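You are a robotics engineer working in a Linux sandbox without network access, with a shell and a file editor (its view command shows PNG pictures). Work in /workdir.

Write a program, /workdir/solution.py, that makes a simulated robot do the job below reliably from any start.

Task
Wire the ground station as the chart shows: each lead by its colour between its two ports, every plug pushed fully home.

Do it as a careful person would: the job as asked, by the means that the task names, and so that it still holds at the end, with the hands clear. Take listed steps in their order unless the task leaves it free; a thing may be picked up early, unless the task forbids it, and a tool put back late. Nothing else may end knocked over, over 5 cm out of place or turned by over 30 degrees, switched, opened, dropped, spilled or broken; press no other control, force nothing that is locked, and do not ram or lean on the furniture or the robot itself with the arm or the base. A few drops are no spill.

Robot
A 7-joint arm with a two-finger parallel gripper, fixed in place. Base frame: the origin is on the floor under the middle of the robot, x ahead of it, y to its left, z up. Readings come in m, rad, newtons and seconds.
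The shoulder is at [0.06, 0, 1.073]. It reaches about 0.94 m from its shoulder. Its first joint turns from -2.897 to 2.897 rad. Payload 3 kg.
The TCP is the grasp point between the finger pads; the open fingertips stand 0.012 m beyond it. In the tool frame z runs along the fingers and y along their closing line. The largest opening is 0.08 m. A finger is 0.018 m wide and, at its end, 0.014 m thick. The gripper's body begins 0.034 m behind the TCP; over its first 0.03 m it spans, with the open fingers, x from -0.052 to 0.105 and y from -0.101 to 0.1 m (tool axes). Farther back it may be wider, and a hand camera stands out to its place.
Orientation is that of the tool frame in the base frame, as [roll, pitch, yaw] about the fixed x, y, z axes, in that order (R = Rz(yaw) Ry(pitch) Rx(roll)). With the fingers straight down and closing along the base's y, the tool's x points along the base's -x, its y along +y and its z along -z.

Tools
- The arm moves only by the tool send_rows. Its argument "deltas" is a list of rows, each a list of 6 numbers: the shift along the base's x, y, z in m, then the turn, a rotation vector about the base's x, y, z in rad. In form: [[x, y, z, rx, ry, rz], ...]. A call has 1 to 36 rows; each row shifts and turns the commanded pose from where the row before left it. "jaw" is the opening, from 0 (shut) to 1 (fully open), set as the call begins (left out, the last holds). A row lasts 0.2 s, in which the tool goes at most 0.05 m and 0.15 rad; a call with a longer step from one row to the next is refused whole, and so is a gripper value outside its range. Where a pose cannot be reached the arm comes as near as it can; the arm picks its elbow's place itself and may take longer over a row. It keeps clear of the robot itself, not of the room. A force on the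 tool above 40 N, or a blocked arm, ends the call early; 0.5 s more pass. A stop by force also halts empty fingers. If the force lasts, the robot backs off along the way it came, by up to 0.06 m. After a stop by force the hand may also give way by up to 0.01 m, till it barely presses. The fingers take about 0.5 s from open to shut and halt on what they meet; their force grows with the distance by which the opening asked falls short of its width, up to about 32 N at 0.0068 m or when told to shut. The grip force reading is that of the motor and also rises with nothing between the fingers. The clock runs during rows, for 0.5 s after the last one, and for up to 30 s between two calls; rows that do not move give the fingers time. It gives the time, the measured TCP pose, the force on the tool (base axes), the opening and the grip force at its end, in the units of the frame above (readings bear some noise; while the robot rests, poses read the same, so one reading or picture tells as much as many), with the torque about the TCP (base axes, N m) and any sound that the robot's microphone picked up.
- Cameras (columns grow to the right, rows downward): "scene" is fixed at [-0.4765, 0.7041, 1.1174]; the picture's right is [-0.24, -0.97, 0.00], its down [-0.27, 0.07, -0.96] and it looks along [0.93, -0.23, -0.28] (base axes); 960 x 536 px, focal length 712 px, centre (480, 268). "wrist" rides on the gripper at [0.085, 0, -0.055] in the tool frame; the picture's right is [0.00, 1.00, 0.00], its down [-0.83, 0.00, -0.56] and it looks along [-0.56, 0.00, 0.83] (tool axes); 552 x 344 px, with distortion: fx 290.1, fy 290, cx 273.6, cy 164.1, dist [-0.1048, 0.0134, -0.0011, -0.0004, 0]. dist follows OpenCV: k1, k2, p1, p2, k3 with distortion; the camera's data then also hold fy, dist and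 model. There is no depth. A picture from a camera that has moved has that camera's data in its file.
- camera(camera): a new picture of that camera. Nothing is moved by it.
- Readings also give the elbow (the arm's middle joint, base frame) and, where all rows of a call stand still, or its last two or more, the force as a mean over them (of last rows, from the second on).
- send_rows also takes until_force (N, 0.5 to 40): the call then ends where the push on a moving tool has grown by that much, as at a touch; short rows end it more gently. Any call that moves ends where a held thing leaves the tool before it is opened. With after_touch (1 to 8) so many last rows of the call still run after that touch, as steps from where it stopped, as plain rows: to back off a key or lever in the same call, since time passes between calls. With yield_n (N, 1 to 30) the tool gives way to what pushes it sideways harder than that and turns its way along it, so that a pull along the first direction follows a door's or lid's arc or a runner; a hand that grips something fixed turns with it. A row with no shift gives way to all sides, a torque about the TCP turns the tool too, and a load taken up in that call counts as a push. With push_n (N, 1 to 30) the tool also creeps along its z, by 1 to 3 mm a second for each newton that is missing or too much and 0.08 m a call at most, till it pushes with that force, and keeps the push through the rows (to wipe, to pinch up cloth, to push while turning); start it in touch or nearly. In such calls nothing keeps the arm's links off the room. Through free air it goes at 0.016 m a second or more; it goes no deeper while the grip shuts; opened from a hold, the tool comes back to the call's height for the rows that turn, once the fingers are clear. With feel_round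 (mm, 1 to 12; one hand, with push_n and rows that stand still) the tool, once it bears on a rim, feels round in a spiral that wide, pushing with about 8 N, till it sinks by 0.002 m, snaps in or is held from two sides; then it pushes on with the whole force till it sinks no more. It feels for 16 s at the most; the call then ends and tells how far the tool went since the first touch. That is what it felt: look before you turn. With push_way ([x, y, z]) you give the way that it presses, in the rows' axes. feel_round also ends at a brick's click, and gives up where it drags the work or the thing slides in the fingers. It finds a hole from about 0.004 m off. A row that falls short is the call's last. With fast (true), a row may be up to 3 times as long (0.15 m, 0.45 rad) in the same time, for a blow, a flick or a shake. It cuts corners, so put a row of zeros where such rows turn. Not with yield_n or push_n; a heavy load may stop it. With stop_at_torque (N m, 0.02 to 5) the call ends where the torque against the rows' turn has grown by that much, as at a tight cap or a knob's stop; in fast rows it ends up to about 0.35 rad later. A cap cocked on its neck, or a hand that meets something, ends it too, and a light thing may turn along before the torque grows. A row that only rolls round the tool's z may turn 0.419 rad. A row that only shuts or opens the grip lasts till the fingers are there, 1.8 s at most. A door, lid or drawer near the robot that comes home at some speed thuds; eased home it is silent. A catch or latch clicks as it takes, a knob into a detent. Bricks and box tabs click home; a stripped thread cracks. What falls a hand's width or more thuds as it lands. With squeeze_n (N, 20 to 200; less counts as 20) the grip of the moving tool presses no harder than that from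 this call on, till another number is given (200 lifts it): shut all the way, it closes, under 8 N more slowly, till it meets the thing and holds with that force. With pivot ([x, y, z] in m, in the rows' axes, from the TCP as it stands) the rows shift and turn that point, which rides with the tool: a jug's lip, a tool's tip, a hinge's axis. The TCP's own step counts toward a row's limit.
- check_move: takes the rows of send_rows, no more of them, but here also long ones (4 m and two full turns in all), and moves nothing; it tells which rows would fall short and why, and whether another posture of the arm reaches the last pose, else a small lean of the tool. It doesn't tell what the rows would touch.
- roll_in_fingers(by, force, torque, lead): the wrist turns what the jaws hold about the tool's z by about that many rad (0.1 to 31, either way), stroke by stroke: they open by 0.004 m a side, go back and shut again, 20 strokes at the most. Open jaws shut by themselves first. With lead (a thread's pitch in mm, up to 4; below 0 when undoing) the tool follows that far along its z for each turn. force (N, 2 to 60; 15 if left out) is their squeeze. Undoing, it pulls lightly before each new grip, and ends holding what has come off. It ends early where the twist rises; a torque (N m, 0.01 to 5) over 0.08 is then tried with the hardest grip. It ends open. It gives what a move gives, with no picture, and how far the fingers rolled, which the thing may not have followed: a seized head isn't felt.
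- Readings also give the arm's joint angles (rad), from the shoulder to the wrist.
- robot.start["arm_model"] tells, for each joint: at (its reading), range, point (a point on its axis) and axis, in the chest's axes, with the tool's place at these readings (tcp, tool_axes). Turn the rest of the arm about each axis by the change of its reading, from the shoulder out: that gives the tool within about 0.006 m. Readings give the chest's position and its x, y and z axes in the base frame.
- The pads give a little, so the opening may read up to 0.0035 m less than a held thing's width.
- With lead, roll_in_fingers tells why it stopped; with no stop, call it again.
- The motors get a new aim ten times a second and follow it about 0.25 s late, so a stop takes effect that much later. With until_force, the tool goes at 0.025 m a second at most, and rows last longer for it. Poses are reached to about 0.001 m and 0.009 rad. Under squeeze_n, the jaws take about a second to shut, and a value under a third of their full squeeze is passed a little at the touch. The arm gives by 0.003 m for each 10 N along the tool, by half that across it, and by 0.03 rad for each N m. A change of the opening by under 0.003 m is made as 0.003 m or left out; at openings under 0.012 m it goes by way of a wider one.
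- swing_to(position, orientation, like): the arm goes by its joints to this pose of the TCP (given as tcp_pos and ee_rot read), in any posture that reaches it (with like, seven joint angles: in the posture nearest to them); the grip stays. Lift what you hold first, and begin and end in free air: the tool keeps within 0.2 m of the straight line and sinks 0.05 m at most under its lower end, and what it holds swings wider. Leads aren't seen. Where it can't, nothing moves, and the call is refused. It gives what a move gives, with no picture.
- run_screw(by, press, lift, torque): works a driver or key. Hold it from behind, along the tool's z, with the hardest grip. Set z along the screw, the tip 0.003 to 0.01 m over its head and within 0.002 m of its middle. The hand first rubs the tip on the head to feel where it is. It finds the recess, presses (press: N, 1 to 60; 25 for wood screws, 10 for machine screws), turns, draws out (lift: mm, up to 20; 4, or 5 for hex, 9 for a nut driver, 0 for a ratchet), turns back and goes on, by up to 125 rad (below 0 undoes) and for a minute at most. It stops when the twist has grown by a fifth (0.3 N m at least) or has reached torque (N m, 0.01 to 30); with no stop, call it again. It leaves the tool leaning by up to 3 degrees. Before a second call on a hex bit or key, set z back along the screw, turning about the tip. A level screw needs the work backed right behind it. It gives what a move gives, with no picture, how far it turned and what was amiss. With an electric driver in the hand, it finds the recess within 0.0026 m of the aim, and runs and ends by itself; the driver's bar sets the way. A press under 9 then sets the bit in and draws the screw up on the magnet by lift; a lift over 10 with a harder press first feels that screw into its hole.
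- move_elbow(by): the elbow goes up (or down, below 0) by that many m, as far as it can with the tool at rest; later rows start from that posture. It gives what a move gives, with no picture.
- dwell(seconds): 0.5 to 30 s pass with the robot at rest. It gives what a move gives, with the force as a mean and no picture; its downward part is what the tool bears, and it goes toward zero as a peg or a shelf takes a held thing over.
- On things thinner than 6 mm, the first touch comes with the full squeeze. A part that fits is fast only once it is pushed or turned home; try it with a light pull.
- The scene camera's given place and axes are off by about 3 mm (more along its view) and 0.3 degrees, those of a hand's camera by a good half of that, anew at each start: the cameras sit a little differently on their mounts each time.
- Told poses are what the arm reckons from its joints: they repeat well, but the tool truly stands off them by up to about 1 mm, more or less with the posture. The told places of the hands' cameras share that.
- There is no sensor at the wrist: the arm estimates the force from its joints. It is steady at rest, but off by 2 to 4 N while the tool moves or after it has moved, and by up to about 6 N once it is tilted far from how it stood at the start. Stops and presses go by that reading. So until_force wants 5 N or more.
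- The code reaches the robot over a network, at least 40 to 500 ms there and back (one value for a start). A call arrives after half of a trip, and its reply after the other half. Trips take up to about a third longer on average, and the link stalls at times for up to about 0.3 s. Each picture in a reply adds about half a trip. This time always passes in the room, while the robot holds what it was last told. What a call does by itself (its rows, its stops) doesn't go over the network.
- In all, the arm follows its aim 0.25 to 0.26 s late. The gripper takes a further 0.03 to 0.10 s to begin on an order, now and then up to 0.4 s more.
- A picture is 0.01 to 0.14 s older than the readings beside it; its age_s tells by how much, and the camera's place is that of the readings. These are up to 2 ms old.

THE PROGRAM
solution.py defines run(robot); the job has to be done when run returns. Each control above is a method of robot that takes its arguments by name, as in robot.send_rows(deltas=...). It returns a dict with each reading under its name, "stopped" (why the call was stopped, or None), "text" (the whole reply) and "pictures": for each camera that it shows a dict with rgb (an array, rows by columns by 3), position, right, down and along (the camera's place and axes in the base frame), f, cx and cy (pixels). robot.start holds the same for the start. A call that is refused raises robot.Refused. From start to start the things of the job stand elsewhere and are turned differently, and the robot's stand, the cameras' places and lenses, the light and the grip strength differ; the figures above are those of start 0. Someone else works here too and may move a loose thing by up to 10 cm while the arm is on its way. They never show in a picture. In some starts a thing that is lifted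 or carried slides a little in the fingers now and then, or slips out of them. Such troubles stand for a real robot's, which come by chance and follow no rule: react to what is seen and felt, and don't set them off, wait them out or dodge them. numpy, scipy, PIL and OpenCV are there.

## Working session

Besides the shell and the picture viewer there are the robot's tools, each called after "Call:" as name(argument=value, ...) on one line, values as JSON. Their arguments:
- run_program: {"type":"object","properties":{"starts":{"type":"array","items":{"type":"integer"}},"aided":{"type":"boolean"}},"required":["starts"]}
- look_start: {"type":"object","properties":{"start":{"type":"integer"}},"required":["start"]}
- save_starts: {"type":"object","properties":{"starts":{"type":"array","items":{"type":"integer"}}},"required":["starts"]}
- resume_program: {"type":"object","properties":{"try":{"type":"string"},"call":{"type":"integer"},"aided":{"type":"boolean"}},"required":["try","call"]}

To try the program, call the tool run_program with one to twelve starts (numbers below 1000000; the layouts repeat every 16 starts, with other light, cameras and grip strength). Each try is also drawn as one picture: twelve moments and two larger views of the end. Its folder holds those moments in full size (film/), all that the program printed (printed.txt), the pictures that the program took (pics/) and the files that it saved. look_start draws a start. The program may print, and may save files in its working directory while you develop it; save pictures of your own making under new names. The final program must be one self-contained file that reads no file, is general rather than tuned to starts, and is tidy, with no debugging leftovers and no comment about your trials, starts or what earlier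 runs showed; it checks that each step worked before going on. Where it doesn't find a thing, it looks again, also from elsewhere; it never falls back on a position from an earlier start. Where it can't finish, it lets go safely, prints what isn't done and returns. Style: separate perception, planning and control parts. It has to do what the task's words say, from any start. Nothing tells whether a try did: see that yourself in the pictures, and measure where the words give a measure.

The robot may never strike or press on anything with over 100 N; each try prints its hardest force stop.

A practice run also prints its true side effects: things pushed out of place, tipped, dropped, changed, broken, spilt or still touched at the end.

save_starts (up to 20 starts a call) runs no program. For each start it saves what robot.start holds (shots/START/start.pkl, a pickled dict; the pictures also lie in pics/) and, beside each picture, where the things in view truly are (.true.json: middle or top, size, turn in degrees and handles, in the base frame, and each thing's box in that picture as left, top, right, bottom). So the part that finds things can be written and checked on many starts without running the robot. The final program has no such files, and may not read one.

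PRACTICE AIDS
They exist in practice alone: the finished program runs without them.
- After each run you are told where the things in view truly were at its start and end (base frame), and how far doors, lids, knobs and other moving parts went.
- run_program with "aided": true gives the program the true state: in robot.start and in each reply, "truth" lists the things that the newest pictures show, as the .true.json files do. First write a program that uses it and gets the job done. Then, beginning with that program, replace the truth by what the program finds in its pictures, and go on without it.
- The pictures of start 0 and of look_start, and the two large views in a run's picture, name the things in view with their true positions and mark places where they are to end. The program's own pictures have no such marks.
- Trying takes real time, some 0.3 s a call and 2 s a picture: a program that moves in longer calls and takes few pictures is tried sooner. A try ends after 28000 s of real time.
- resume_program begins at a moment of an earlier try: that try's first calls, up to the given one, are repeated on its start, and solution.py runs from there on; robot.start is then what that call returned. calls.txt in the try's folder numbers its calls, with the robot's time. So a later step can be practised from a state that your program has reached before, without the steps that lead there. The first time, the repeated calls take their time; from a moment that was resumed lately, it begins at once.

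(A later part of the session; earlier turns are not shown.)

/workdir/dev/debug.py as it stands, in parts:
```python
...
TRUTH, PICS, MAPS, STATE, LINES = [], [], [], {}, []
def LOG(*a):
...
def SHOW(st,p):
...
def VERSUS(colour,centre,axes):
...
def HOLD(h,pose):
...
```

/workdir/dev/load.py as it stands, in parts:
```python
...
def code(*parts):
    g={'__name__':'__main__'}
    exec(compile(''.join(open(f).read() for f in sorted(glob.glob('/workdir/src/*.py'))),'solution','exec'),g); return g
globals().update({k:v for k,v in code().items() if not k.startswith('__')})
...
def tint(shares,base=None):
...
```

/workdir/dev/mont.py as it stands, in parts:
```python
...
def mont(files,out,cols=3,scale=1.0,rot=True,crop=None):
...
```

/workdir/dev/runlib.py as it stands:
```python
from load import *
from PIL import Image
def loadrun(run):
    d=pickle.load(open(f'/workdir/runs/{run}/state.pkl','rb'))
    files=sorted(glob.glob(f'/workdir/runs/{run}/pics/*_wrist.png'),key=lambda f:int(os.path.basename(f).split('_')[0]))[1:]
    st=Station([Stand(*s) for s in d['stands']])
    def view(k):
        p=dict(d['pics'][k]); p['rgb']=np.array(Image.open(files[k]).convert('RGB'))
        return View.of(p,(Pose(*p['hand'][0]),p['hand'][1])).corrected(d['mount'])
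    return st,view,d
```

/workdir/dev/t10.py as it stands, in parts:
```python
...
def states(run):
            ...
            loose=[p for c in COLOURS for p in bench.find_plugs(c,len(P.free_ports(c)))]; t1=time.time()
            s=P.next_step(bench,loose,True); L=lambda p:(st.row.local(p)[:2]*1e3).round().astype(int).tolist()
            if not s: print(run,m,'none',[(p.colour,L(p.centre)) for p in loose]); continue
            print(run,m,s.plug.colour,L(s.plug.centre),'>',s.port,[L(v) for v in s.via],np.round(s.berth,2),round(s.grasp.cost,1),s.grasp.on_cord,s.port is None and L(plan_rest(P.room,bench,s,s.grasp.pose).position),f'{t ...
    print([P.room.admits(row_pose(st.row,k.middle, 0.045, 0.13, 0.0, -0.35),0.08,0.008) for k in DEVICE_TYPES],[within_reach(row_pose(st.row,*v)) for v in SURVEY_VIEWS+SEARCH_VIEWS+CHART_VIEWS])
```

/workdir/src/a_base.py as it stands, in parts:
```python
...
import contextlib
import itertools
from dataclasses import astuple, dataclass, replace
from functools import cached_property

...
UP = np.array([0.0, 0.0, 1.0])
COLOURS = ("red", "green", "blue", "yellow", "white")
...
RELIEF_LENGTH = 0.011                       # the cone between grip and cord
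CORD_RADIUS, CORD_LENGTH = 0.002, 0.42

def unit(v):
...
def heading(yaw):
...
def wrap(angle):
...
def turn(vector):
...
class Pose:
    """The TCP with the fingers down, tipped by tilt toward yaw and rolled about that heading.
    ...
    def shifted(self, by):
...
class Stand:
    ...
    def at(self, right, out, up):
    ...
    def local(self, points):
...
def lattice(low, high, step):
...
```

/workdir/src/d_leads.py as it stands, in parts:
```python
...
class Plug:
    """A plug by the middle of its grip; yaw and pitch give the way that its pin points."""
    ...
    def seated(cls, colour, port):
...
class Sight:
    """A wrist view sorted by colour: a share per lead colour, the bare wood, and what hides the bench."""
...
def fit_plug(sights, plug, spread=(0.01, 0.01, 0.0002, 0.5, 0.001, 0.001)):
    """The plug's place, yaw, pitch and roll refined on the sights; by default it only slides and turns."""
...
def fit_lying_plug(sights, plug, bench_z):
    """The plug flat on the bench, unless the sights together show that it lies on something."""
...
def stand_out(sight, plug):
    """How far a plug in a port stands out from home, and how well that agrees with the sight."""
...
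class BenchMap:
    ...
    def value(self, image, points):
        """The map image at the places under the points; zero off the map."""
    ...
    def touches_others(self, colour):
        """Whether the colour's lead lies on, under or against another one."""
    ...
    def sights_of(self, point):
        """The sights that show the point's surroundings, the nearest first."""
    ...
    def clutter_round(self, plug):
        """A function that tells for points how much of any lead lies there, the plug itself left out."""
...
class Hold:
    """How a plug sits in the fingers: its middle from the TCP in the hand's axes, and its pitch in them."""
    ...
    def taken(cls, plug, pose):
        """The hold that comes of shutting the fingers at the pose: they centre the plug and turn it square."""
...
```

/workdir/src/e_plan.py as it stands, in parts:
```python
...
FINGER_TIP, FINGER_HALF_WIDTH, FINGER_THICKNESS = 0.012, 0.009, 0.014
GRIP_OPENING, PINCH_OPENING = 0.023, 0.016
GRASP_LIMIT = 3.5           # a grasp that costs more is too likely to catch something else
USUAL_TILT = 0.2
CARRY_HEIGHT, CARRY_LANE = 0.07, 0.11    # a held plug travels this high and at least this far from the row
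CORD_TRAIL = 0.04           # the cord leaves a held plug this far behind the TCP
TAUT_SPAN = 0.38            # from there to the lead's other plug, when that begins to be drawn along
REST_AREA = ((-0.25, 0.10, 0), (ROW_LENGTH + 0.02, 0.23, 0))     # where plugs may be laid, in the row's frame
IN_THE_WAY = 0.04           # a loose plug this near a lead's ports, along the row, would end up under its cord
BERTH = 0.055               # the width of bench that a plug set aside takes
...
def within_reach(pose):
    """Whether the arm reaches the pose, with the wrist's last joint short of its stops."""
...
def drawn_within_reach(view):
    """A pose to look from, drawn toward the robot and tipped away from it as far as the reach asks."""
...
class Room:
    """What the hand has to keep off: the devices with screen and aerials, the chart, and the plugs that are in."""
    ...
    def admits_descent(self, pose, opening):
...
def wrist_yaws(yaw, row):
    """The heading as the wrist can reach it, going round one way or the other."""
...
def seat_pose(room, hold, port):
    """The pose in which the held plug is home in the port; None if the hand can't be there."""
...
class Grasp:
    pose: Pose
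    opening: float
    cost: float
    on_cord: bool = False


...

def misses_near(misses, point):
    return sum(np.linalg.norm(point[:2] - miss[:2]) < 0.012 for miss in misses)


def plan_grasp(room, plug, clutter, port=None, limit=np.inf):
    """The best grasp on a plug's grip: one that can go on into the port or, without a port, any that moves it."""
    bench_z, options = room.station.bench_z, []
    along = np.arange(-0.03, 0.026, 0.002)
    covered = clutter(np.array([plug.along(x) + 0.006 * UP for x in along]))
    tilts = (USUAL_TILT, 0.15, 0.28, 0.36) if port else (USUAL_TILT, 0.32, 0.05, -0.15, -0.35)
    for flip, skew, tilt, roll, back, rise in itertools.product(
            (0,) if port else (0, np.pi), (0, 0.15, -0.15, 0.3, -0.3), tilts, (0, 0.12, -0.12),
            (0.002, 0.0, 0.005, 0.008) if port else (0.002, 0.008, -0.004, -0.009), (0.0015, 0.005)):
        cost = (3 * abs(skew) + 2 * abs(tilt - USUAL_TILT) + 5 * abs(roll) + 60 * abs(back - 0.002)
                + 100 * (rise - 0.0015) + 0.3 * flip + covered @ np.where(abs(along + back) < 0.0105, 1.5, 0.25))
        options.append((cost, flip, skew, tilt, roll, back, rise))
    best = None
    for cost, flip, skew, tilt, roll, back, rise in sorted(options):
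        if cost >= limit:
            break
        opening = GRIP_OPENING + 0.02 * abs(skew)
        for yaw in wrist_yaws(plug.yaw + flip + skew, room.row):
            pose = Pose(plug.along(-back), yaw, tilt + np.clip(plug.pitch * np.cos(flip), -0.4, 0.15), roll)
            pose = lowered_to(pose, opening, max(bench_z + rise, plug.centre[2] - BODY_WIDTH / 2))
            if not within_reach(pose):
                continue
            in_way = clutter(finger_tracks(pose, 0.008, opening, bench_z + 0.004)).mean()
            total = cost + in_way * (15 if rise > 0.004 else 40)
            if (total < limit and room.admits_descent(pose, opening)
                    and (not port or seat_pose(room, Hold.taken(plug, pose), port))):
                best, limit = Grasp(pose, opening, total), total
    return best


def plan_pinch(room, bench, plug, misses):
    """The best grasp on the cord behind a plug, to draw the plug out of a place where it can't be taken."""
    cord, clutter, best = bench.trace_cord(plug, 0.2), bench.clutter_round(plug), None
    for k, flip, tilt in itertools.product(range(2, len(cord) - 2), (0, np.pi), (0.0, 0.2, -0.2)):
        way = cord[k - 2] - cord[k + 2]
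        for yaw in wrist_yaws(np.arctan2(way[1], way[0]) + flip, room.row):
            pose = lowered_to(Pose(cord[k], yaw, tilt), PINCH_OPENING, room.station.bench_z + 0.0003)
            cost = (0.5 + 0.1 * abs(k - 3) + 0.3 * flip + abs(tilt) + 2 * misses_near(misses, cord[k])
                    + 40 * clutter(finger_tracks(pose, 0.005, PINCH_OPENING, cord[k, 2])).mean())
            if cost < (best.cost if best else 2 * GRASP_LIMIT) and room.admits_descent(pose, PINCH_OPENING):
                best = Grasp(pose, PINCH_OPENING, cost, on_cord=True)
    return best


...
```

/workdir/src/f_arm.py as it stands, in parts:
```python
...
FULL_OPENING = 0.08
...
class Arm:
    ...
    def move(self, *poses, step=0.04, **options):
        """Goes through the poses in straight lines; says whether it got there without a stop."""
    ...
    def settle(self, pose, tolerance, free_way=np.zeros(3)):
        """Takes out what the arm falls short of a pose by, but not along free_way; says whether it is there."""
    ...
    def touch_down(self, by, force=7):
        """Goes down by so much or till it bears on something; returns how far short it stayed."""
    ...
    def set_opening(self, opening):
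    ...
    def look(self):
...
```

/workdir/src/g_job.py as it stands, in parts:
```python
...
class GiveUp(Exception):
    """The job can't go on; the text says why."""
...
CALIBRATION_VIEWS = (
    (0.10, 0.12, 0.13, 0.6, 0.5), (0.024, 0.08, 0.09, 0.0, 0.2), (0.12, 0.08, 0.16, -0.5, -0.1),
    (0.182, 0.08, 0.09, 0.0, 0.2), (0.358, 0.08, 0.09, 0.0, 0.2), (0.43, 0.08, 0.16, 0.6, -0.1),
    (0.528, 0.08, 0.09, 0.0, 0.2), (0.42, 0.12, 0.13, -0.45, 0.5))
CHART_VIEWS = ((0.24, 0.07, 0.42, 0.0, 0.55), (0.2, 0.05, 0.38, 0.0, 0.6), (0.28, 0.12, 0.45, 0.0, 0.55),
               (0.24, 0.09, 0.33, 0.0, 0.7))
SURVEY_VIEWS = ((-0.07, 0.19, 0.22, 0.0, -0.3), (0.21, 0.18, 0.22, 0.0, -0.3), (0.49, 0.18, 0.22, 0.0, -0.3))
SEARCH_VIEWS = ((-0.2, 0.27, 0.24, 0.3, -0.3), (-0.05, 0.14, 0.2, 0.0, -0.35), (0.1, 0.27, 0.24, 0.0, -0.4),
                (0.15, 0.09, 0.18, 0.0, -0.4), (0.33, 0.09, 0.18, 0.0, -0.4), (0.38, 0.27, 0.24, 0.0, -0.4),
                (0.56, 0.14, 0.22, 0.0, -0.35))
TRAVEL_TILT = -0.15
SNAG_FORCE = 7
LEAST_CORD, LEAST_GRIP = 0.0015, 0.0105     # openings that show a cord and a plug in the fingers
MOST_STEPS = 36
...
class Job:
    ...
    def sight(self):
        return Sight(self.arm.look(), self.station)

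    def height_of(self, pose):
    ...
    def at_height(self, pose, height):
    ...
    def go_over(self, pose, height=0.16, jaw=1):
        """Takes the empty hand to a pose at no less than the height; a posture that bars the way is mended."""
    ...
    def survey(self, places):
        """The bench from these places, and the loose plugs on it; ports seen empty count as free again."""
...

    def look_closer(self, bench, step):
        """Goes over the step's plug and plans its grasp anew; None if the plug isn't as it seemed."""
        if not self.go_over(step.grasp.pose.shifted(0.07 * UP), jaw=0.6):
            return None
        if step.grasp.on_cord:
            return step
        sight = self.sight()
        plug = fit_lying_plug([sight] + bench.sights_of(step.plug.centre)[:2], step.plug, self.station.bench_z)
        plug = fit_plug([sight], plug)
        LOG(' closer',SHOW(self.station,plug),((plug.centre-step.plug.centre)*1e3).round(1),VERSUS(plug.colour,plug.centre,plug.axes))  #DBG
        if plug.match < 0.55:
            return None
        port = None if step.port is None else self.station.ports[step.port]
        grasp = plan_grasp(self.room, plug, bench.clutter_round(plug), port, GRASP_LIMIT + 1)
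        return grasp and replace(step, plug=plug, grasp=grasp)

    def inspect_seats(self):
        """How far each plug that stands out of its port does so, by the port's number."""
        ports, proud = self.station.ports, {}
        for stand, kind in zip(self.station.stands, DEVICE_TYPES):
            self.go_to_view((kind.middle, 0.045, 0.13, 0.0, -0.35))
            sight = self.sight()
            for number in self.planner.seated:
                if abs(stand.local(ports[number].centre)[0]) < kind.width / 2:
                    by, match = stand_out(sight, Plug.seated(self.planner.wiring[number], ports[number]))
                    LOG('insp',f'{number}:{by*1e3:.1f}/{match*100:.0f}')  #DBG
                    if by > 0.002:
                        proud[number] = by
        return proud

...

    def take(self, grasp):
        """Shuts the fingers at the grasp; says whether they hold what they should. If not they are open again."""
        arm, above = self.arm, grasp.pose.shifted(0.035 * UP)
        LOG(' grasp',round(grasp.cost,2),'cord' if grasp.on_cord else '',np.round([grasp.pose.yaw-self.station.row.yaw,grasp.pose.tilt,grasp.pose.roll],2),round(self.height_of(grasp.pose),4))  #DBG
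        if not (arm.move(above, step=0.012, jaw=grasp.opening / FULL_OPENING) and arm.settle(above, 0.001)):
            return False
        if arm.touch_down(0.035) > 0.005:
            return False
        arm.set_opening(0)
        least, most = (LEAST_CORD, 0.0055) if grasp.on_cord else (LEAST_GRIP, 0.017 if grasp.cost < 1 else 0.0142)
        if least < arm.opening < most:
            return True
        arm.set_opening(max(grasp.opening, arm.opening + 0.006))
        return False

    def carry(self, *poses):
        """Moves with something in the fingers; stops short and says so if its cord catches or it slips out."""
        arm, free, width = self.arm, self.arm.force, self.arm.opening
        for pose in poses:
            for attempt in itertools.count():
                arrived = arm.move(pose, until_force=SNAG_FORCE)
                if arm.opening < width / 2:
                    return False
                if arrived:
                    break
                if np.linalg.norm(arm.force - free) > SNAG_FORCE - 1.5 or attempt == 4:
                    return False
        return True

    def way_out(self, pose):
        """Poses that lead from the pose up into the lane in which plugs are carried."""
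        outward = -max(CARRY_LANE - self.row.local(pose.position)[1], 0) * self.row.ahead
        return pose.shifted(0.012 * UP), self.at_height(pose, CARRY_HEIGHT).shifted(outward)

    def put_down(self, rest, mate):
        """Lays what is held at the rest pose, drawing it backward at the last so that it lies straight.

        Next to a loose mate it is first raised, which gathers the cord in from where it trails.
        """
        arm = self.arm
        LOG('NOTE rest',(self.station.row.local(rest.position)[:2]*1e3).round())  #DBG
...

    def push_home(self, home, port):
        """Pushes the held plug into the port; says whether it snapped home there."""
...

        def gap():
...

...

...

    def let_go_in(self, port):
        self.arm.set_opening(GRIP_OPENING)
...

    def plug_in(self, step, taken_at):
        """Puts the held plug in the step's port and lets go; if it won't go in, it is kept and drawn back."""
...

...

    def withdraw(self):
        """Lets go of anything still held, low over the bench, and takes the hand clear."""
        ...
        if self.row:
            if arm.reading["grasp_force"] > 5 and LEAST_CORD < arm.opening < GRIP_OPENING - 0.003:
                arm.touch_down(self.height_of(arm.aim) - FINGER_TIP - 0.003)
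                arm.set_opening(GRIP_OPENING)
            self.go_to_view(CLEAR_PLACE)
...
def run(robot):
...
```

```bash
cd /workdir && cat > dev/ed.py <<'EOF'
def sub(path,a,b,count=1):
    s=open(path).read(); assert s.count(a)>=1,(path,a[:60]); open(path,'w').write(s.replace(a,b,count))
def between(path,start,end,new):
    s=open(path).read(); i=s.index(start); j=s.index(end,i) if end else len(s); open(path,'w').write(s[:i]+new+s[j:])
A,B,C,D,E,F,G=['/workdir/src/'+n+'.py' for n in 'a_base b_station c_chart d_leads e_plan f_arm g_job'.split()]
EOF
cd dev && python3 - <<'EOF'
from ed import *
sub(A,'CORD_RADIUS, CORD_LENGTH = 0.002, 0.42','CORD_LENGTH = 0.42')
sub(E,'GRIP_OPENING, PINCH_OPENING = 0.023, 0.016','GRIP_OPENING = 0.023')
sub(E,'''CORD_TRAIL = 0.04 ''','''HOIST_HEIGHT = 0.50         # held this high by one plug, a lead hangs clear of the bench and the other cords
LANDING_HEIGHT = 0.41       # held this high, its other plug has come down on the bench
HOIST_TILT, TRAVEL_TILT = 0.5, -0.15
CORD_TRAIL = 0.04 ''')
sub(E,'''    cost: float
    on_cord: bool = False
''','''    cost: float = 0.0
''')
between(E,'def plan_pinch(',None,'''def grasp_in_port(room, colour, port):
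    """The grasp on a plug that is home in the port; None if the hand can't be there."""
    pose = seat_pose(room, Hold(colour, np.array([0.0, 0.0, -0.008]), -USUAL_TILT), port)
    return pose and Grasp(pose, GRIP_OPENING)


@dataclass(frozen=True)
class Step:
    """Take the plug to the port of this number or, with no port, lay it in the berth, a stretch along the row.

    The lead's other plug, its mate, should end near the place mate_to along the row; None leaves it as it is.
    """
    plug: Plug
    mate: Plug
    grasp: Grasp
    port: int = None
    berth: tuple = (-np.inf, np.inf)
    mate_to: float = None


def plan_rest(room, bench, step, near):
    """The pose in which to lay down the step's plug: near a point, on bare bench, in its berth, facing the row."""
    row, plug, pose = room.row, step.plug, step.grasp.pose
    foot = np.append(plug.centre[:2], room.station.bench_z)
    places = lattice(*REST_AREA, 0.01)
    spots = row.at(*places.T)
    costs = (30 * bench.value(cv2.blur(bench.occupied(plug.colour, 0.4), (29, 33)), spots)
             + 4 * np.linalg.norm(spots - near, axis=1) + 6 * abs(places[:, 1] - 0.16)
             + 50 * abs(places[:, 0] - places[:, 0].clip(*step.berth)))
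    if step.mate and step.mate.seat:
        costs += 50 * np.maximum(np.linalg.norm(spots - step.mate.centre, axis=1) + CORD_TRAIL - TAUT_SPAN, 0)
    for spot in spots[costs.argsort()[:400]]:
        if not within_reach(Pose(spot + 0.05 * UP + 0.02 * row.ahead, row.yaw, USUAL_TILT)):
            continue
        for off in (0, 0.5, -0.5, 1, -1):
            for yaw in wrist_yaws(pose.yaw + row.yaw + off - plug.yaw, row):
                rest = replace(pose, position=spot + turn((yaw - pose.yaw) * UP) @ (pose.position - foot), yaw=yaw)
                if room.admits_descent(rest, GRIP_OPENING):
                    return rest
    return pose


def strides(points):
    return np.linalg.norm(np.diff(points, axis=0), axis=1)


def polyline(corners):
    return np.vstack([np.linspace(a, b, int(length / 0.004) + 2)
                      for a, b, length in zip(corners, corners[1:], strides(corners))])


def dragged(point, path):
    """The track of a loose plug whose cord is drawn along the path."""
    track = [point]
    for puller in path:
        way = puller - track[-1]
        track.append(track[-1] + way * max(1 - TAUT_SPAN / np.linalg.norm(way), 0))
    return np.array(track)


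def drag_cost(bench, step, goal):
    """The risk in carrying a plug low to a goal, its loose mate trailing.

    Leads that touch may be wound round each other, a mate drawn over cords catches on them, and one that ends on the
    wrong side leaves a twist in the cord.
    """
    row, occupied = bench.row, bench.occupied(step.plug.colour, 0)
    start, end = row.local(np.array([step.plug.centre, goal]))[:, 0]
    path = polyline([step.plug.centre, row.at(end, CARRY_LANE, 0), goal]) - CORD_TRAIL * row.ahead
    track = dragged(step.mate.centre, path)
    (before, _, _), (after, out, _) = row.local(track[[0, -1]])
    crossings = int((start < before) != (end < after)) + int((end < after) != (end < step.mate_to))
    cost = (0.5 * strides(path).sum() + 6 * bench.touches_others(step.plug.colour) + 1.5 * abs(after - step.mate_to)
            + crossings ** 2 + 200 * strides(track) @ bench.value(cv2.blur(occupied, (7, 7)), track[1:]))
    if strides(track).sum() > 0.01:
        cost += 30 * bench.value(cv2.blur(occupied, (29, 33)), track[-1]) + 20 * max(CARRY_LANE - out, 0)
    return cost


def plan_hoist(bench, step, goal):
    """Lifts the whole lead free, sets the mate down on bare bench and lays the cord out in a bow toward the goal.

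    Returns the cost and the poses to pass through.
    """
    row = bench.row

    def hung_over(right, out, height, tilt=HOIST_TILT):
        return Pose(row.at(right, out - CORD_TRAIL, height), row.yaw, tilt)

    end = row.local(goal)[:2] + (0, CORD_TRAIL)
    places = lattice(*REST_AREA, 0.01)
    apart = (places[:, 0] - end[0]) * np.sign(step.mate_to - end[0])
    costs = (2 + 30 * bench.value(cv2.blur(bench.occupied(step.plug.colour, 0), (37, 37)), row.at(*places.T))
             + 1.5 * abs(places[:, 0] - step.mate_to) + 6 * abs(places[:, 1] - 0.15)
             + 3 * (apart < 0) + 100 * abs(abs(apart) - abs(apart).clip(BERTH, 0.29)))
    best = next((k for k in costs.argsort() if within_reach(hung_over(*places[k, :2], HOIST_HEIGHT))), costs.argmin())
    landing = places[best, :2]
    chord = end - landing
    way = unit(np.array([0.4 * np.sign(chord[0]), 1.0]))
    outward = min((CORD_LENGTH ** 2 - chord @ chord) / (2 * (CORD_LENGTH - chord @ way)), 0.16)
    right, out, _ = row.local((step.mate or step.plug).centre)
    poses = (hung_over(right, max(out, CARRY_LANE + CORD_TRAIL), HOIST_HEIGHT), hung_over(*landing, HOIST_HEIGHT),
             hung_over(*landing, LANDING_HEIGHT),
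             hung_over(*landing + outward * way, LANDING_HEIGHT - outward - 0.02, 0.1))
    return costs[best], [drawn_within_reach(pose) for pose in poses]


def plan_route(bench, step, goal):
    """The safer way to bring the step's plug toward a goal, as its cost and the poses to pass through."""
    if step.mate_to is None or abs(wrap(step.grasp.pose.yaw - step.plug.yaw)) > np.pi / 2:
        return 0.0, []
    dragging = drag_cost(bench, step, goal) if step.mate else np.inf
    return min((dragging, []), plan_hoist(bench, step, goal), key=lambda route: route[0])


class Planner:
    """Chooses the steps.

    A lead drawn from under another one hooks it, and hooks add up to knots. So the leads are wired one at a time,
    and those that a finished cord would come to lie on are set aside beforehand.
    """

    def __init__(self, station, wiring):
        self.station, self.wiring = station, wiring
        self.pairs = {colour: [n for n, c in enumerate(wiring) if c == colour] for colour in COLOURS}
        self.seated = set()     # the numbers of the ports that have their plug
        self.tries = Counter()  # steps spent on each colour since one of its plugs last went in
        self.misses = []        # places where a grasp came to nothing

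    @property
    def room(self):
        return Room(self.station, self.seated)

    def room_without(self, number):
        return Room(self.station, self.seated - {number})

    def seated_plug(self, number):
        return Plug.seated(self.wiring[number], self.station.ports[number])

    def note_seated(self, number):
        self.seated.add(number)
        self.tries[self.wiring[number]] = 0

    def free_ports(self, colour):
        return [n for n in self.pairs[colour] if n not in self.seated]

    def other_port(self, number):
        return sum(self.pairs[self.wiring[number]]) - number

    def open_leads(self):
        return sorted((c for c in COLOURS if self.free_ports(c)), key=lambda c: sum(self.pairs[c]))

    def along_row(self, thing):
        return self.station.row.local(thing.centre)[0]

    def stretch(self, colours, plugs=()):
        """The part of the row that these leads' ports and these plugs take up."""
        places = [self.along_row(t) for t in [self.station.ports[n] for c in colours for n in self.pairs[c]] + [*plugs]]
        return min(places), max(places)

    def mate_of(self, plug, loose):
        mates = [self.seated_plug(n) for n in self.pairs[plug.colour] if n in self.seated]
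        return next(iter(mates + [p for p in loose if p.colour == plug.colour and p is not plug]), None)

    def grasp(self, bench, plug, limit, port=None):
        """The best grasp within a limit that shrinks for a plug that was missed before or isn't seen clearly."""
        misses = sum(np.linalg.norm((plug.centre - miss)[:2]) < 0.012 for miss in self.misses)
        return plan_grasp(self.room, plug, bench.clutter_round(plug), port,
                          limit - 2 * misses - 4 * max(0.75 - plug.match, 0))

    def berths(self, loose, leads):
        """The plugs that lie where earlier leads will run, each with its berth; those that go farthest come first."""
        berths, filled = [], {-1: 0, 1: 0}
        for k in range(len(leads) - 1, 0, -1):
            left, right = self.stretch(leads[:k])
            plugs = [p for p in loose if p.colour == leads[k]]
            rightward = right + IN_THE_WAY + 2 * BERTH < REST_AREA[1][0] and all(
                self.along_row(p) > (left + right) / 2 for p in plugs)
            side, end = (1, right) if rightward else (-1, left)
            for plug in sorted(plugs, key=lambda p: side * self.along_row(p)):
                margin = IN_THE_WAY + BERTH * filled[side]
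                if side * (self.along_row(plug) - end) < margin - 0.012 * filled[side]:
                    berths.append((plug, end + side * (margin + 0.02), side))
                    filled[side] += 1
        return berths[::-1]

    def clearing_step(self, bench, loose, leads):
        berths = self.berths(loose, leads)
        for plug, edge, side in berths:
            grasp = self.tries[plug.colour] < 4 and self.grasp(bench, plug, GRASP_LIMIT)
            if grasp:
                mate = self.mate_of(plug, loose)
                return Step(plug, mate, grasp, berth=tuple(sorted((edge, side * np.inf))),
                            mate_to=next((place for other, place, _ in berths if other is mate), None))
        return None

    def wiring_step(self, bench, loose, colour, limit):
        """Takes a plug of the lead to a port, or first to a place where it can be taken properly."""
        ports, choices = self.station.ports, []
        for plug in (p for p in loose if p.colour == colour):
            mate = self.mate_of(plug, loose)
            for number in self.free_ports(colour):
                grasp = self.grasp(bench, plug, limit, ports[number])
                if grasp:
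                    mate_to = None if mate and mate.seat else self.along_row(ports[self.other_port(number)])
                    step = Step(plug, mate, grasp, number, mate_to=mate_to)
                    choices.append((grasp.cost + plan_route(bench, step, ports[number].centre)[0], step))
        for plug in (p for p in loose if p.colour == colour and not choices):
            grasp = self.grasp(bench, plug, limit)
            if grasp:
                return Step(plug, self.mate_of(plug, loose), grasp)
        return min(choices, key=lambda choice: choice[0])[1] if choices else None

    def fresh_start(self, colour):
        """Takes a half-wired lead by its seated plug, to hoist it free, lay it anew and plug it in again."""
        for number in self.seated.intersection(self.pairs[colour]):
            grasp = grasp_in_port(self.room_without(number), colour, self.station.ports[number])
            return grasp and Step(self.seated_plug(number), None, grasp, number,
                                  mate_to=self.along_row(self.station.ports[self.other_port(number)]))
        return None

    def leads_in_turn(self, loose):
        """The open leads: a half-wired one first, then those that bury or pass the fewest loose plugs."""
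        def rank(colour):
            own = [p for p in loose if p.colour == colour]
            others = np.array([self.along_row(p) for p in loose if p.colour != colour])
            buried, passed = (((left - IN_THE_WAY / 2 < others) & (others < right + IN_THE_WAY / 2)).sum()
                              for left, right in (self.stretch([colour]), self.stretch([colour], own)))
            return len(self.free_ports(colour)), buried, passed

        return sorted(self.open_leads(), key=rank)

    def next_step(self, bench, loose):
        """The next step for the lead whose turn it is; None if there is no good one."""
        colour = self.leads_in_turn(loose)[0]
        if len(self.free_ports(colour)) == 1:
            return self.wiring_step(bench, loose, colour, GRASP_LIMIT) if self.tries[colour] < 3 else None
        return self.clearing_step(bench, loose, self.open_leads()) or self.wiring_step(bench, loose, colour, GRASP_LIMIT)

    def way_round(self, bench, loose):
        """A step for when there is no good one: a fresh start, another lead or, at the last, a poorer grasp."""
        leads = self.leads_in_turn(loose)
        steps = itertools.chain(map(self.fresh_start, leads),
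                                (self.wiring_step(bench, loose, colour, limit * GRASP_LIMIT)
                                 for limit in (1, 2, 4) for colour in leads))
        return next(filter(None, steps), None)
''')
sub(E,'''def misses_near(misses, point):
    return sum(np.linalg.norm(point[:2] - miss[:2]) < 0.012 for miss in misses)


''','')
sub(E,'def plan_grasp(room, plug, clutter, port=None, limit=np.inf):','def plan_grasp(room, plug, clutter, port, limit):')
sub(A,'import itertools\n','import itertools\nfrom collections import Counter\n')

sub(G,'''    (0.10, 0.12, 0.13, 0.6, 0.5), ''','''    (0.10, 0.11, 0.13, 0.6, 0.3), ''')
sub(G,'''(0.42, 0.12, 0.13, -0.45, 0.5))''','''(0.42, 0.11, 0.13, -0.45, 0.3))''')
sub(G,'SURVEY_VIEWS = ((-0.07, 0.19, 0.22, 0.0, -0.3), (0.21, 0.18, 0.22, 0.0, -0.3), (0.49, 0.18, 0.22, 0.0, -0.3))',
 'SURVEY_VIEWS = tuple((right, 0.185, 0.22, 0.0, -0.3) for right in (-0.09, 0.115, 0.32, 0.525))')
sub(G,'TRAVEL_TILT = -0.15\n','')
sub(G,'LEAST_CORD, LEAST_GRIP = 0.0015, 0.0105     # openings that show a cord and a plug in the fingers',
 'LEAST_GRIP = 0.0105         # a smaller opening shows that no plug is in the fingers\nRELEASE_OPENING = 0.04      # wide enough for a plug that its cord turns not to wedge between the fingers')
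sub(G,'''        return Sight(self.arm.look(), self.station)''','''        return Sight(self.arm.look(), self.station, [self.planner.seated_plug(n) for n in self.planner.seated])''')
between(G,'    def look_closer(','    def inspect_seats','''    def look_closer(self, bench, step):
        """Goes over the step's plug and plans its grasp anew; None if the plug isn't as it seemed."""
        if not self.go_over(step.grasp.pose.shifted(0.07 * UP), jaw=0.6):
            return None
        if step.plug.seat:
            return step
        sight = self.sight()
        plug = fit_lying_plug([sight] + bench.sights_of(step.plug.centre)[:2], step.plug, self.station.bench_z)
        plug = fit_plug([sight], plug)
        LOG(' closer',SHOW(self.station,plug),((plug.centre-step.plug.centre)*1e3).round(1),VERSUS(plug.colour,plug.centre,plug.axes))  #DBG
        if plug.match < 0.55:
            return None
        port = None if step.port is None else self.station.ports[step.port]
        grasp = plan_grasp(self.room, plug, bench.clutter_round(plug), port, max(step.grasp.cost, GRASP_LIMIT) + 1)
        return grasp and replace(step, plug=plug, grasp=grasp)

''')
sub(G,'stand_out(sight, Plug.seated(self.planner.wiring[number], ports[number]))','stand_out(sight, self.planner.seated_plug(number))')
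between(G,'    def take(self','    def push_home','''    def take(self, grasp):
        """Shuts the fingers at the grasp; says whether they hold a plug alone. If not they are open again."""
        arm, above = self.arm, grasp.pose.shifted(0.035 * UP)
        LOG(' grasp',round(grasp.cost,2),np.round([grasp.pose.yaw-self.station.row.yaw,grasp.pose.tilt,grasp.pose.roll],2),round(self.height_of(grasp.pose),4))  #DBG
        if not (arm.move(above, step=0.012, jaw=grasp.opening / FULL_OPENING) and arm.settle(above, 0.001)):
            return False
        if arm.touch_down(0.035) > 0.005:
            return False
        arm.set_opening(0)
        if LEAST_GRIP < arm.opening < (0.017 if grasp.cost < 1 else 0.0142):
            return True
        arm.set_opening(max(grasp.opening, arm.opening + 0.006))
        return False

    def carry(self, *poses):
        """Moves with a plug in the fingers; stops short and says so if its cord catches or it slips out."""
        arm = self.arm
        for pose in poses:
            free = arm.force
            for attempt in itertools.count():
                arrived = arm.move(pose, until_force=SNAG_FORCE)
                if arm.opening < LEAST_GRIP:
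                    return False
                if arrived:
                    break
                if np.linalg.norm(arm.force - free) > SNAG_FORCE - 1.5 or attempt == 4:
                    return False
            if self.height_of(pose) > 0.2: LOG('  high',(self.row.local(pose.position)*1e3).round(),round(pose.tilt,2)); STATE.get('peek') and arm.robot.camera(camera='scene')  #DBG
        return True

    def in_lane(self, pose):
        """The pose moved to the height and the lane in which plugs are carried."""
        outward = -max(CARRY_LANE - self.row.local(pose.position)[1], 0) * self.row.ahead
        return self.at_height(pose, CARRY_HEIGHT).shifted(outward)

    def lift(self):
        return self.carry(self.arm.aim.shifted(0.012 * UP), self.in_lane(self.arm.aim))

    def put_down(self, bench, step):
        """Lays the held plug in the step's berth, drawing it backward at the last so that it lies straight.

        Next to a loose mate it is first raised, which gathers the cord in from where it trails.
        """
        arm, mate = self.arm, step.mate
        rest = plan_rest(self.room, bench, step, arm.aim.position)
        route = plan_route(bench, step, rest.position)[1]
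        LOG('NOTE rest',(self.station.row.local(rest.position)[:2]*1e3).round(),'HOIST' if route else '')  #DBG
        over = self.at_height(rest, CARRY_HEIGHT).shifted(0.02 * self.row.ahead)
        slack = 0 if route or not mate or mate.seat else TAUT_SPAN - 0.1 - np.linalg.norm(mate.centre - rest.position)
        gather = [self.at_height(over, slack), over] if slack > 2 * CARRY_HEIGHT else []
        if not self.carry(*route, over, *gather, rest.shifted(0.012 * UP)) and arm.opening > LEAST_GRIP:
            self.carry(self.at_height(replace(rest, position=arm.aim.position), self.height_of(rest) + 0.012))
        if arm.opening > LEAST_GRIP:
            arm.touch_down(0.011)
        arm.set_opening(RELEASE_OPENING)

    def bring_before(self, home, port, route):
        """Carries the plug along the route till its pin stands just before the port."""
        ahead = heading(port.yaw)
        lane = self.at_height(Pose(home.position - 0.1 * ahead, home.yaw, TRAVEL_TILT), CARRY_HEIGHT)
        ready = home.shifted(-(port.pin + 0.005) * ahead)
        return (self.carry(*route, lane, ready.shifted(0.012 * UP - 0.02 * ahead), ready)
                and self.arm.settle(ready, 0.0004, ahead))

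''')
between(G,'    def plug_in(','    def withdraw','''    def plug_in(self, bench, step):
        """Puts the plug just taken in the step's port and lets go; if it won't go in, it is laid down nearby."""
        arm, port = self.arm, self.station.ports[step.port]
        home = seat_pose(self.room, Hold.taken(step.plug, arm.pose), port)
        route = plan_route(bench, step, port.centre)[1]
        LOG(' hold',HOLD(Hold.taken(step.plug, arm.pose),arm.pose)); route and LOG('NOTE HOIST',(self.row.local(route[2].position)[:2]*1e3).round())  #DBG
        if step.plug.seat:
            self.draw_back(port)
        if self.lift() and home and self.bring_before(home, port, route):
            if self.push_home(home, port):
                self.planner.note_seated(step.port)
                self.let_go_in(port)
                return
            self.draw_back(port)
        LOG(' REFUSED',arm.opening)  #DBG
        if arm.opening > LEAST_GRIP:
            self.carry(self.in_lane(arm.aim))
            self.put_down(bench, replace(step, mate=step.mate and step.mate.seat and step.mate, mate_to=None))

    def carry_out(self, bench, planned):
        """Does one step. Whatever comes of it, the hand is empty afterward."""
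        planner = self.planner
        planner.tries[planned.plug.colour] += 1
        step = self.look_closer(bench, planned)
        if not (step and self.take(step.grasp)):
            planner.misses.append(planned.plug.centre)
            LOG(' MISS')  #DBG
        elif step.port is None:
            self.lift()
            self.put_down(bench, step)
        else:
            planner.seated.discard(step.port)
            self.plug_in(bench, step)

    def press_again(self, number, standing_out):
        """Takes a plug that stands out of its port where it is, and pushes it home."""
        port = self.station.ports[number]
        home = grasp_in_port(self.planner.room_without(number), self.planner.wiring[number], port)
        if home:
            grasp = replace(home, pose=home.pose.shifted(-standing_out * heading(port.yaw)))
            if self.go_over(grasp.pose.shifted(0.06 * UP), jaw=0.4) and self.take(grasp):
                self.push_home(home.pose, port)
                self.let_go_in(port)

    # ----- the whole job

    def find_step(self):
        """The bench and the next step, or None when every port has its plug.

        With no good step in sight it looks again from elsewhere, and only then takes a way round.
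        """
        planner = self.planner
        for places in (SURVEY_VIEWS, SEARCH_VIEWS):
            bench, loose = self.survey(places)
            if not planner.open_leads():
                return bench, None
            step = planner.next_step(bench, loose)
            if step:
                return bench, step
        step = planner.way_round(bench, loose)
        LOG('NOTE way round')  #DBG
        if not step:
            raise GiveUp("no plug that is still loose can be taken")
        return bench, step

    def wire(self):
        pressed = set()
        for _ in range(MOST_STEPS):
            bench, step = self.find_step()
            if step:
                LOG(' choices',[(step.plug.colour,int(1e3*self.station.row.local(step.plug.centre)[0]),step.port,0,round(float(step.grasp.cost),1))])  #DBG
                self.carry_out(bench, step)
                pressed.clear()
                continue
            proud = {number: by for number, by in self.inspect_seats().items() if number not in pressed}
            if not proud:
                return
            for number, by in proud.items():
                self.press_again(number, by)
                pressed.add(number)
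        raise GiveUp("too many steps came to nothing")

''')
sub(G,'''    def let_go_in(self, port):''','''    def draw_back(self, port):
        self.arm.move(self.arm.aim.shifted(-(port.pin + 0.01) * heading(port.yaw)), step=0.008)

    def let_go_in(self, port):''')
sub(G,'LEAST_CORD < arm.opening < GRIP_OPENING - 0.003','LEAST_GRIP < arm.opening < GRIP_OPENING - 0.003')
sub(G,'''                arm.touch_down(self.height_of(arm.aim) - FINGER_TIP - 0.003)
                arm.set_opening(GRIP_OPENING)''','''                arm.touch_down(self.height_of(arm.aim) - FINGER_TIP - 0.003)
                arm.set_opening(RELEASE_OPENING)''')
sub('t10.py','s=P.next_step(bench,loose,True)','s=P.open_leads() and P.next_step(bench,loose)')
between('t10.py','            print(run,m,s.plug.colour','    print([P.room','''            goal=plan_rest(P.room,bench,s,s.plug.centre).position if s.port is None else st.ports[s.port].centre
            c,route=plan_route(bench,s,goal)
            print(run[-3:],m,s.plug.colour,L(s.plug.centre),'>',s.port,L(goal),'grasp',round(s.grasp.cost,1),'route',round(c,1),[(*L(v.position),round(v.position[2]-st.bench_z,2),round(v.tilt,2)) for v in route],'drag',s.mate_to is not None and s.mate and round(drag_cost(bench,s,goal),1),f'{t1-t:.1f}+{time.time()-t1:.1f}s',flush=True)
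''')
EOF
(timeout 570 python3 t10.py 013_start118:0,2,4,6,8,10 013_start119:0,2,4,8,11,13,15 013_start114:0,2,4,6,8,10,12 > /tmp/a.txt 2>&1 & timeout 570 python3 t10.py 013_start112:0,2,3,5,7,9,11,13 013_start124:0,4,6,9,11 013_start116:0,2,6,8,10,12 > /tmp/b.txt 2>&1; wait); cat /tmp/a.txt /tmp/b.txt | sed 's/np.float64//g'
```

```text
118 0 red [19, 58] > None [-220, 232] grasp 0.0 route 0.6 [] drag 0.6 5.4+0.0s
118 2 white [148, 78] > None [-121, 162] grasp 0.0 route 2.0 [(199, 110, (0.5), 0.5), (-62, 110, (0.5), 0.5), (-62, 110, (0.41), 0.5), (-121, 259, (0.23), 0.1)] drag 6.6 5.6+0.0s
118 4 green [171, 126] > 0 [0, 0] grasp 0.1 route 2.0 [(184, 135, (0.5), 0.5), (136, 110, (0.5), 0.5), (136, 110, (0.41), 0.5), (79, 253, (0.24), 0.1)] drag 6.2 5.6+0.0s
118 6 yellow [393, 179] > 1 [48, 0] grasp 0.0 route 2.1 [(336, 160, (0.5), 0.5), (285, 110, (0.5), 0.5), (285, 110, (0.41), 0.5), (238, 226, (0.27), 0.1)] drag 7.3 4.9+0.0s
118 8 blue [461, 61] > 3 [182, 0] grasp 0.0 route 0.5 [] drag 0.5 1.9+0.2s
118 10 white [-64, 111] > 7 [404, 0] grasp 0.0 route 2.0 [(-96, 117, (0.5), 0.54), (552, 110, (0.5), 0.5), (552, 110, (0.41), 0.5), (496, 252, (0.24), 0.1)] drag 9.8 2.2+0.1s
[np.False_, np.True_, np.True_, np.True_] [np.True_, np.True_, np.True_, np.True_, np.False_, np.False_, np.True_, np.True_, np.True_, np.True_, np.True_, np.True_, np.True_, np.True_, np.True_]
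119 0 red [26, 99] > None [-230, 162] grasp 0.0 route 0.5 [] drag 0.5 5.2+0.0s
119 2 white [126, 101] > None [-121, 162] grasp 0.0 route 2.0 [(184, 110, (0.5), 0.5), (-62, 110, (0.5), 0.5), (-62, 110, (0.41), 0.5), (-121, 259, (0.23), 0.1)] drag 6.5 3.5+0.0s
119 4 green [268, 40] > 0 [0, 0] grasp 0.3 route 0.5 [] drag 0.5 4.5+0.1s
119 8 yellow [377, 120] > 1 [48, 0] grasp 0.0 route 2.0 [(426, 110, (0.5), 0.5), (334, 110, (0.5), 0.5), (334, 110, (0.41), 0.5), (298, 202, (0.29), 0.1)] drag 6.3 4.0+0.0s
119 11 blue [466, 140] > 3 [182, 0] grasp 0.2 route 2.2 [(449, 110, (0.5), 0.5), (315, 110, (0.5), 0.5), (315, 110, (0.41), 0.5), (257, 254, (0.23), 0.1)] drag 7.4 2.3+0.5s
119 13 white [-121, 142] > 7 [404, 0] grasp 0.0 route 2.0 [(-62, 110, (0.5), 0.5), (552, 110, (0.5), 0.5), (552, 110, (0.41), 0.5), (496, 251, (0.24), 0.1)] drag 15.9 1.3+0.1s
119 15 red [-226, 168] > 8 [504, 0] grasp 0.0 route 2.1 [(-172, 115, (0.5), 0.5), (295, 110, (0.5), 0.5), (295, 110, (0.41), 0.5), (345, 236, (0.25), 0.1)] drag 14.8 1.0+0.1s
[np.True_, np.True_, np.True_, np.True_] [np.True_, np.True_, np.True_, np.True_, np.True_, np.True_, np.True_, np.True_, np.True_, np.True_, np.True_, np.True_, np.True_, np.True_, np.True_]
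114 0 red [2, 121] > None [-230, 162] grasp 0.0 route 2.0 [(60, 110, (0.5), 0.5), (-161, 110, (0.5), 0.5), (-161, 110, (0.41), 0.5), (-220, 259, (0.23), 0.1)] drag 6.5 4.7+0.0s
114 2 white [114, 55] > None [-121, 162] grasp 0.4 route 2.0 [(169, 110, (0.5), 0.5), (-62, 110, (0.5), 0.5), (-62, 110, (0.41), 0.5), (-121, 259, (0.23), 0.1)] drag 6.5 4.5+0.0s
114 4 green [231, 119] > 0 [0, 0] grasp 0.0 route 0.4 [] drag 0.4 3.6+0.1s
114 6 yellow [334, 85] > 1 [48, 0] grasp 0.0 route 0.3 [] drag 0.3 3.0+0.1s
114 8 blue [544, 83] > 3 [182, 0] grasp 0.0 route 0.9 [] drag 0.9 1.5+0.0s
114 10 white [-64, 146] > 7 [404, 0] grasp 0.0 route 2.0 [(-123, 125, (0.5), 0.5), (552, 110, (0.5), 0.5), (552, 110, (0.41), 0.5), (496, 252, (0.24), 0.1)] drag 13.9 1.3+0.0s
114 12 red [-241, 167] > 4 [228, 0] grasp 0.0 route 2.1 [(-168, 119, (0.5), 0.5), (433, 110, (0.5), 0.5), (433, 110, (0.41), 0.5), (382, 237, (0.25), 0.1)] drag 11.3 0.9+0.1s
[np.True_, np.True_, np.True_, np.True_] [np.True_, np.True_, np.True_, np.True_, np.True_, np.True_, np.True_, np.True_, np.True_, np.True_, np.True_, np.True_, np.True_, np.True_, np.True_]
112 0 red [-49, 54] > None [-229, 232] grasp 0.6 route 0.4 [] drag 0.4 5.9+0.0s
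112 2 white [93, 56] > None [-121, 162] grasp 0.0 route 2.0 [(152, 110, (0.5), 0.5), (-62, 110, (0.5), 0.5), (-62, 110, (0.41), 0.5), (-121, 259, (0.23), 0.1)] drag 6.5 5.1+0.0s
112 3 white [151, 75] > None [-62, 152] grasp 0.3 route 0.0 [] drag False 5.8+0.0s
112 5 green [234, 91] > 0 [0, 0] grasp 0.0 route 0.4 [] drag 0.4 5.5+0.0s
112 7 yellow [346, 201] > 6 [358, 0] grasp 0.1 route 0.5 [] drag 0.5 4.7+0.1s
112 9 blue [523, 95] > 3 [182, 0] grasp 0.0 route 0.8 [] drag 0.8 3.0+0.1s
112 11 white [-64, 126] > 7 [404, 0] grasp 0.0 route 2.0 [(-110, 128, (0.5), 0.58), (552, 110, (0.5), 0.5), (552, 110, (0.41), 0.5), (496, 252, (0.24), 0.1)] drag 14.6 1.9+0.1s
112 13 red [-237, 222] > 4 [228, 0] grasp 0.0 route 2.1 [(-152, 148, (0.5), 0.62), (433, 110, (0.5), 0.5), (433, 110, (0.41), 0.5), (382, 237, (0.25), 0.1)] drag 11.3 1.5+0.1s
[np.False_, np.False_, np.True_, np.True_] [np.True_, np.True_, np.True_, np.True_, np.False_, np.False_, np.True_, np.True_, np.True_, np.True_, np.True_, np.True_, np.True_, np.True_, np.True_]
124 0 red [0, 90] > None [-220, 232] grasp 0.0 route 0.5 [] drag 0.5 4.6+0.0s
124 4 green [327, 54] > 0 [0, 0] grasp 0.0 route 2.0 [(269, 110, (0.5), 0.5), (136, 110, (0.5), 0.5), (136, 110, (0.41), 0.5), (79, 253, (0.24), 0.1)] drag 7.4 3.3+0.1s
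124 6 yellow [420, 146] > 1 [48, 0] grasp 0.1 route 2.0 [(241, 123, (0.5), 0.5), (334, 110, (0.5), 0.5), (334, 110, (0.41), 0.5), (298, 202, (0.29), 0.1)] drag 7.4 2.6+0.1s
124 9 blue [570, 151] > 3 [182, 0] grasp 0.0 route 2.0 [(512, 126, (0.5), 0.5), (315, 110, (0.5), 0.5), (315, 110, (0.41), 0.5), (257, 254, (0.23), 0.1)] drag 7.6 2.2+0.0s
124 11 white [-94, 127] > 9 [552, 0] grasp 0.0 route 2.0 [(-108, 132, (0.5), 0.54), (404, 110, (0.5), 0.5), (404, 110, (0.41), 0.5), (460, 251, (0.24), 0.1)] drag 17.4 1.4+0.3s
[np.False_, np.True_, np.True_, np.True_] [np.True_, np.True_, np.True_, np.True_, np.False_, np.False_, np.True_, np.True_, np.True_, np.True_, np.True_, np.True_, np.True_, np.True_, np.True_]
116 0 red [-11, 141] > None [-230, 162] grasp 0.0 route 0.5 [] drag 0.5 4.9+0.0s
116 2 white [119, 128] > None [-121, 162] grasp 0.0 route 2.0 [(175, 110, (0.5), 0.5), (-62, 110, (0.5), 0.5), (-62, 110, (0.41), 0.5), (-121, 259, (0.23), 0.1)] drag 6.5 4.8+0.0s
116 6 yellow [344, 83] > 1 [48, 0] grasp 0.0 route 0.3 [] drag 0.3 2.7+0.1s
116 8 blue [525, 146] > 3 [182, 0] grasp 0.1 route 2.0 [(466, 116, (0.5), 0.5), (315, 110, (0.5), 0.5), (315, 110, (0.41), 0.5), (257, 254, (0.23), 0.1)] drag 7.5 2.1+0.0s
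116 10 white [-121, 165] > 7 [404, 0] grasp 0.0 route 2.0 [(-64, 110, (0.5), 0.5), (552, 110, (0.5), 0.5), (552, 110, (0.41), 0.5), (496, 252, (0.24), 0.1)] drag 17.1 1.6+0.1s
116 12 red [-172, 168] > 4 [228, 0] grasp 0.0 route 2.1 [(-201, 149, (0.5), 0.62), (433, 110, (0.5), 0.5), (433, 110, (0.41), 0.5), (382, 237, (0.25), 0.1)] drag 2.2 1.0+0.1s
[np.True_, np.True_, np.True_, np.True_] [np.True_, np.True_, np.True_, np.True_, np.True_, np.True_, np.True_, np.True_, np.True_, np.True_, np.True_, np.True_, np.True_, np.True_, np.True_]
```

```bash
cd /workdir/dev && cat > t13.py <<'EOF'
from t10 import *
ims=[]
for arg in sys.argv[1:]:
    run,ms=arg.split(':'); ms=eval('['+ms+']')
    for m,st,mk,seated in states(run):
        if m in ms:
            b=mk(); im=tint({c:(s>0.7).astype(np.float32) for c,s in b.shares.items()},b.top)
            for c in COLOURS:
                own=cv2.dilate(b.shares[c],np.ones((5,5)))>0.7; hit=own&(b.others(c)>0.7)
                for y,x in zip(*np.nonzero(hit)): cv2.circle(im,(int(x),int(y)),5,(255,0,255),1)
            print(run,m,[c for c in COLOURS if b.touches_others(c)]); ims.append(im)
mont(ims,'/tmp/m.png',3,1.2,rot=False)
EOF
python3 t13.py 013_start112:2,11 013_start116:0,8,10 013_start119:2,11 013_start124:0,9 013_start114:0,2 013_start118:0
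```

```text
013_start112 2 ['red', 'blue', 'white']
013_start112 11 ['red', 'green', 'blue', 'yellow', 'white']
013_start116 0 ['green', 'blue', 'white']
013_start116 8 ['red', 'green', 'blue', 'yellow', 'white']
013_start116 10 ['red', 'green', 'blue', 'yellow', 'white']
013_start119 2 ['red', 'blue', 'yellow', 'white']
013_start119 11 ['red', 'green', 'blue', 'yellow', 'white']
013_start124 0 ['green', 'blue', 'yellow', 'white']
013_start124 9 ['red', 'green', 'blue', 'yellow', 'white']
013_start114 0 ['red', 'white']
013_start114 2 ['red', 'white']
013_start118 0 ['green', 'blue', 'yellow', 'white']
```

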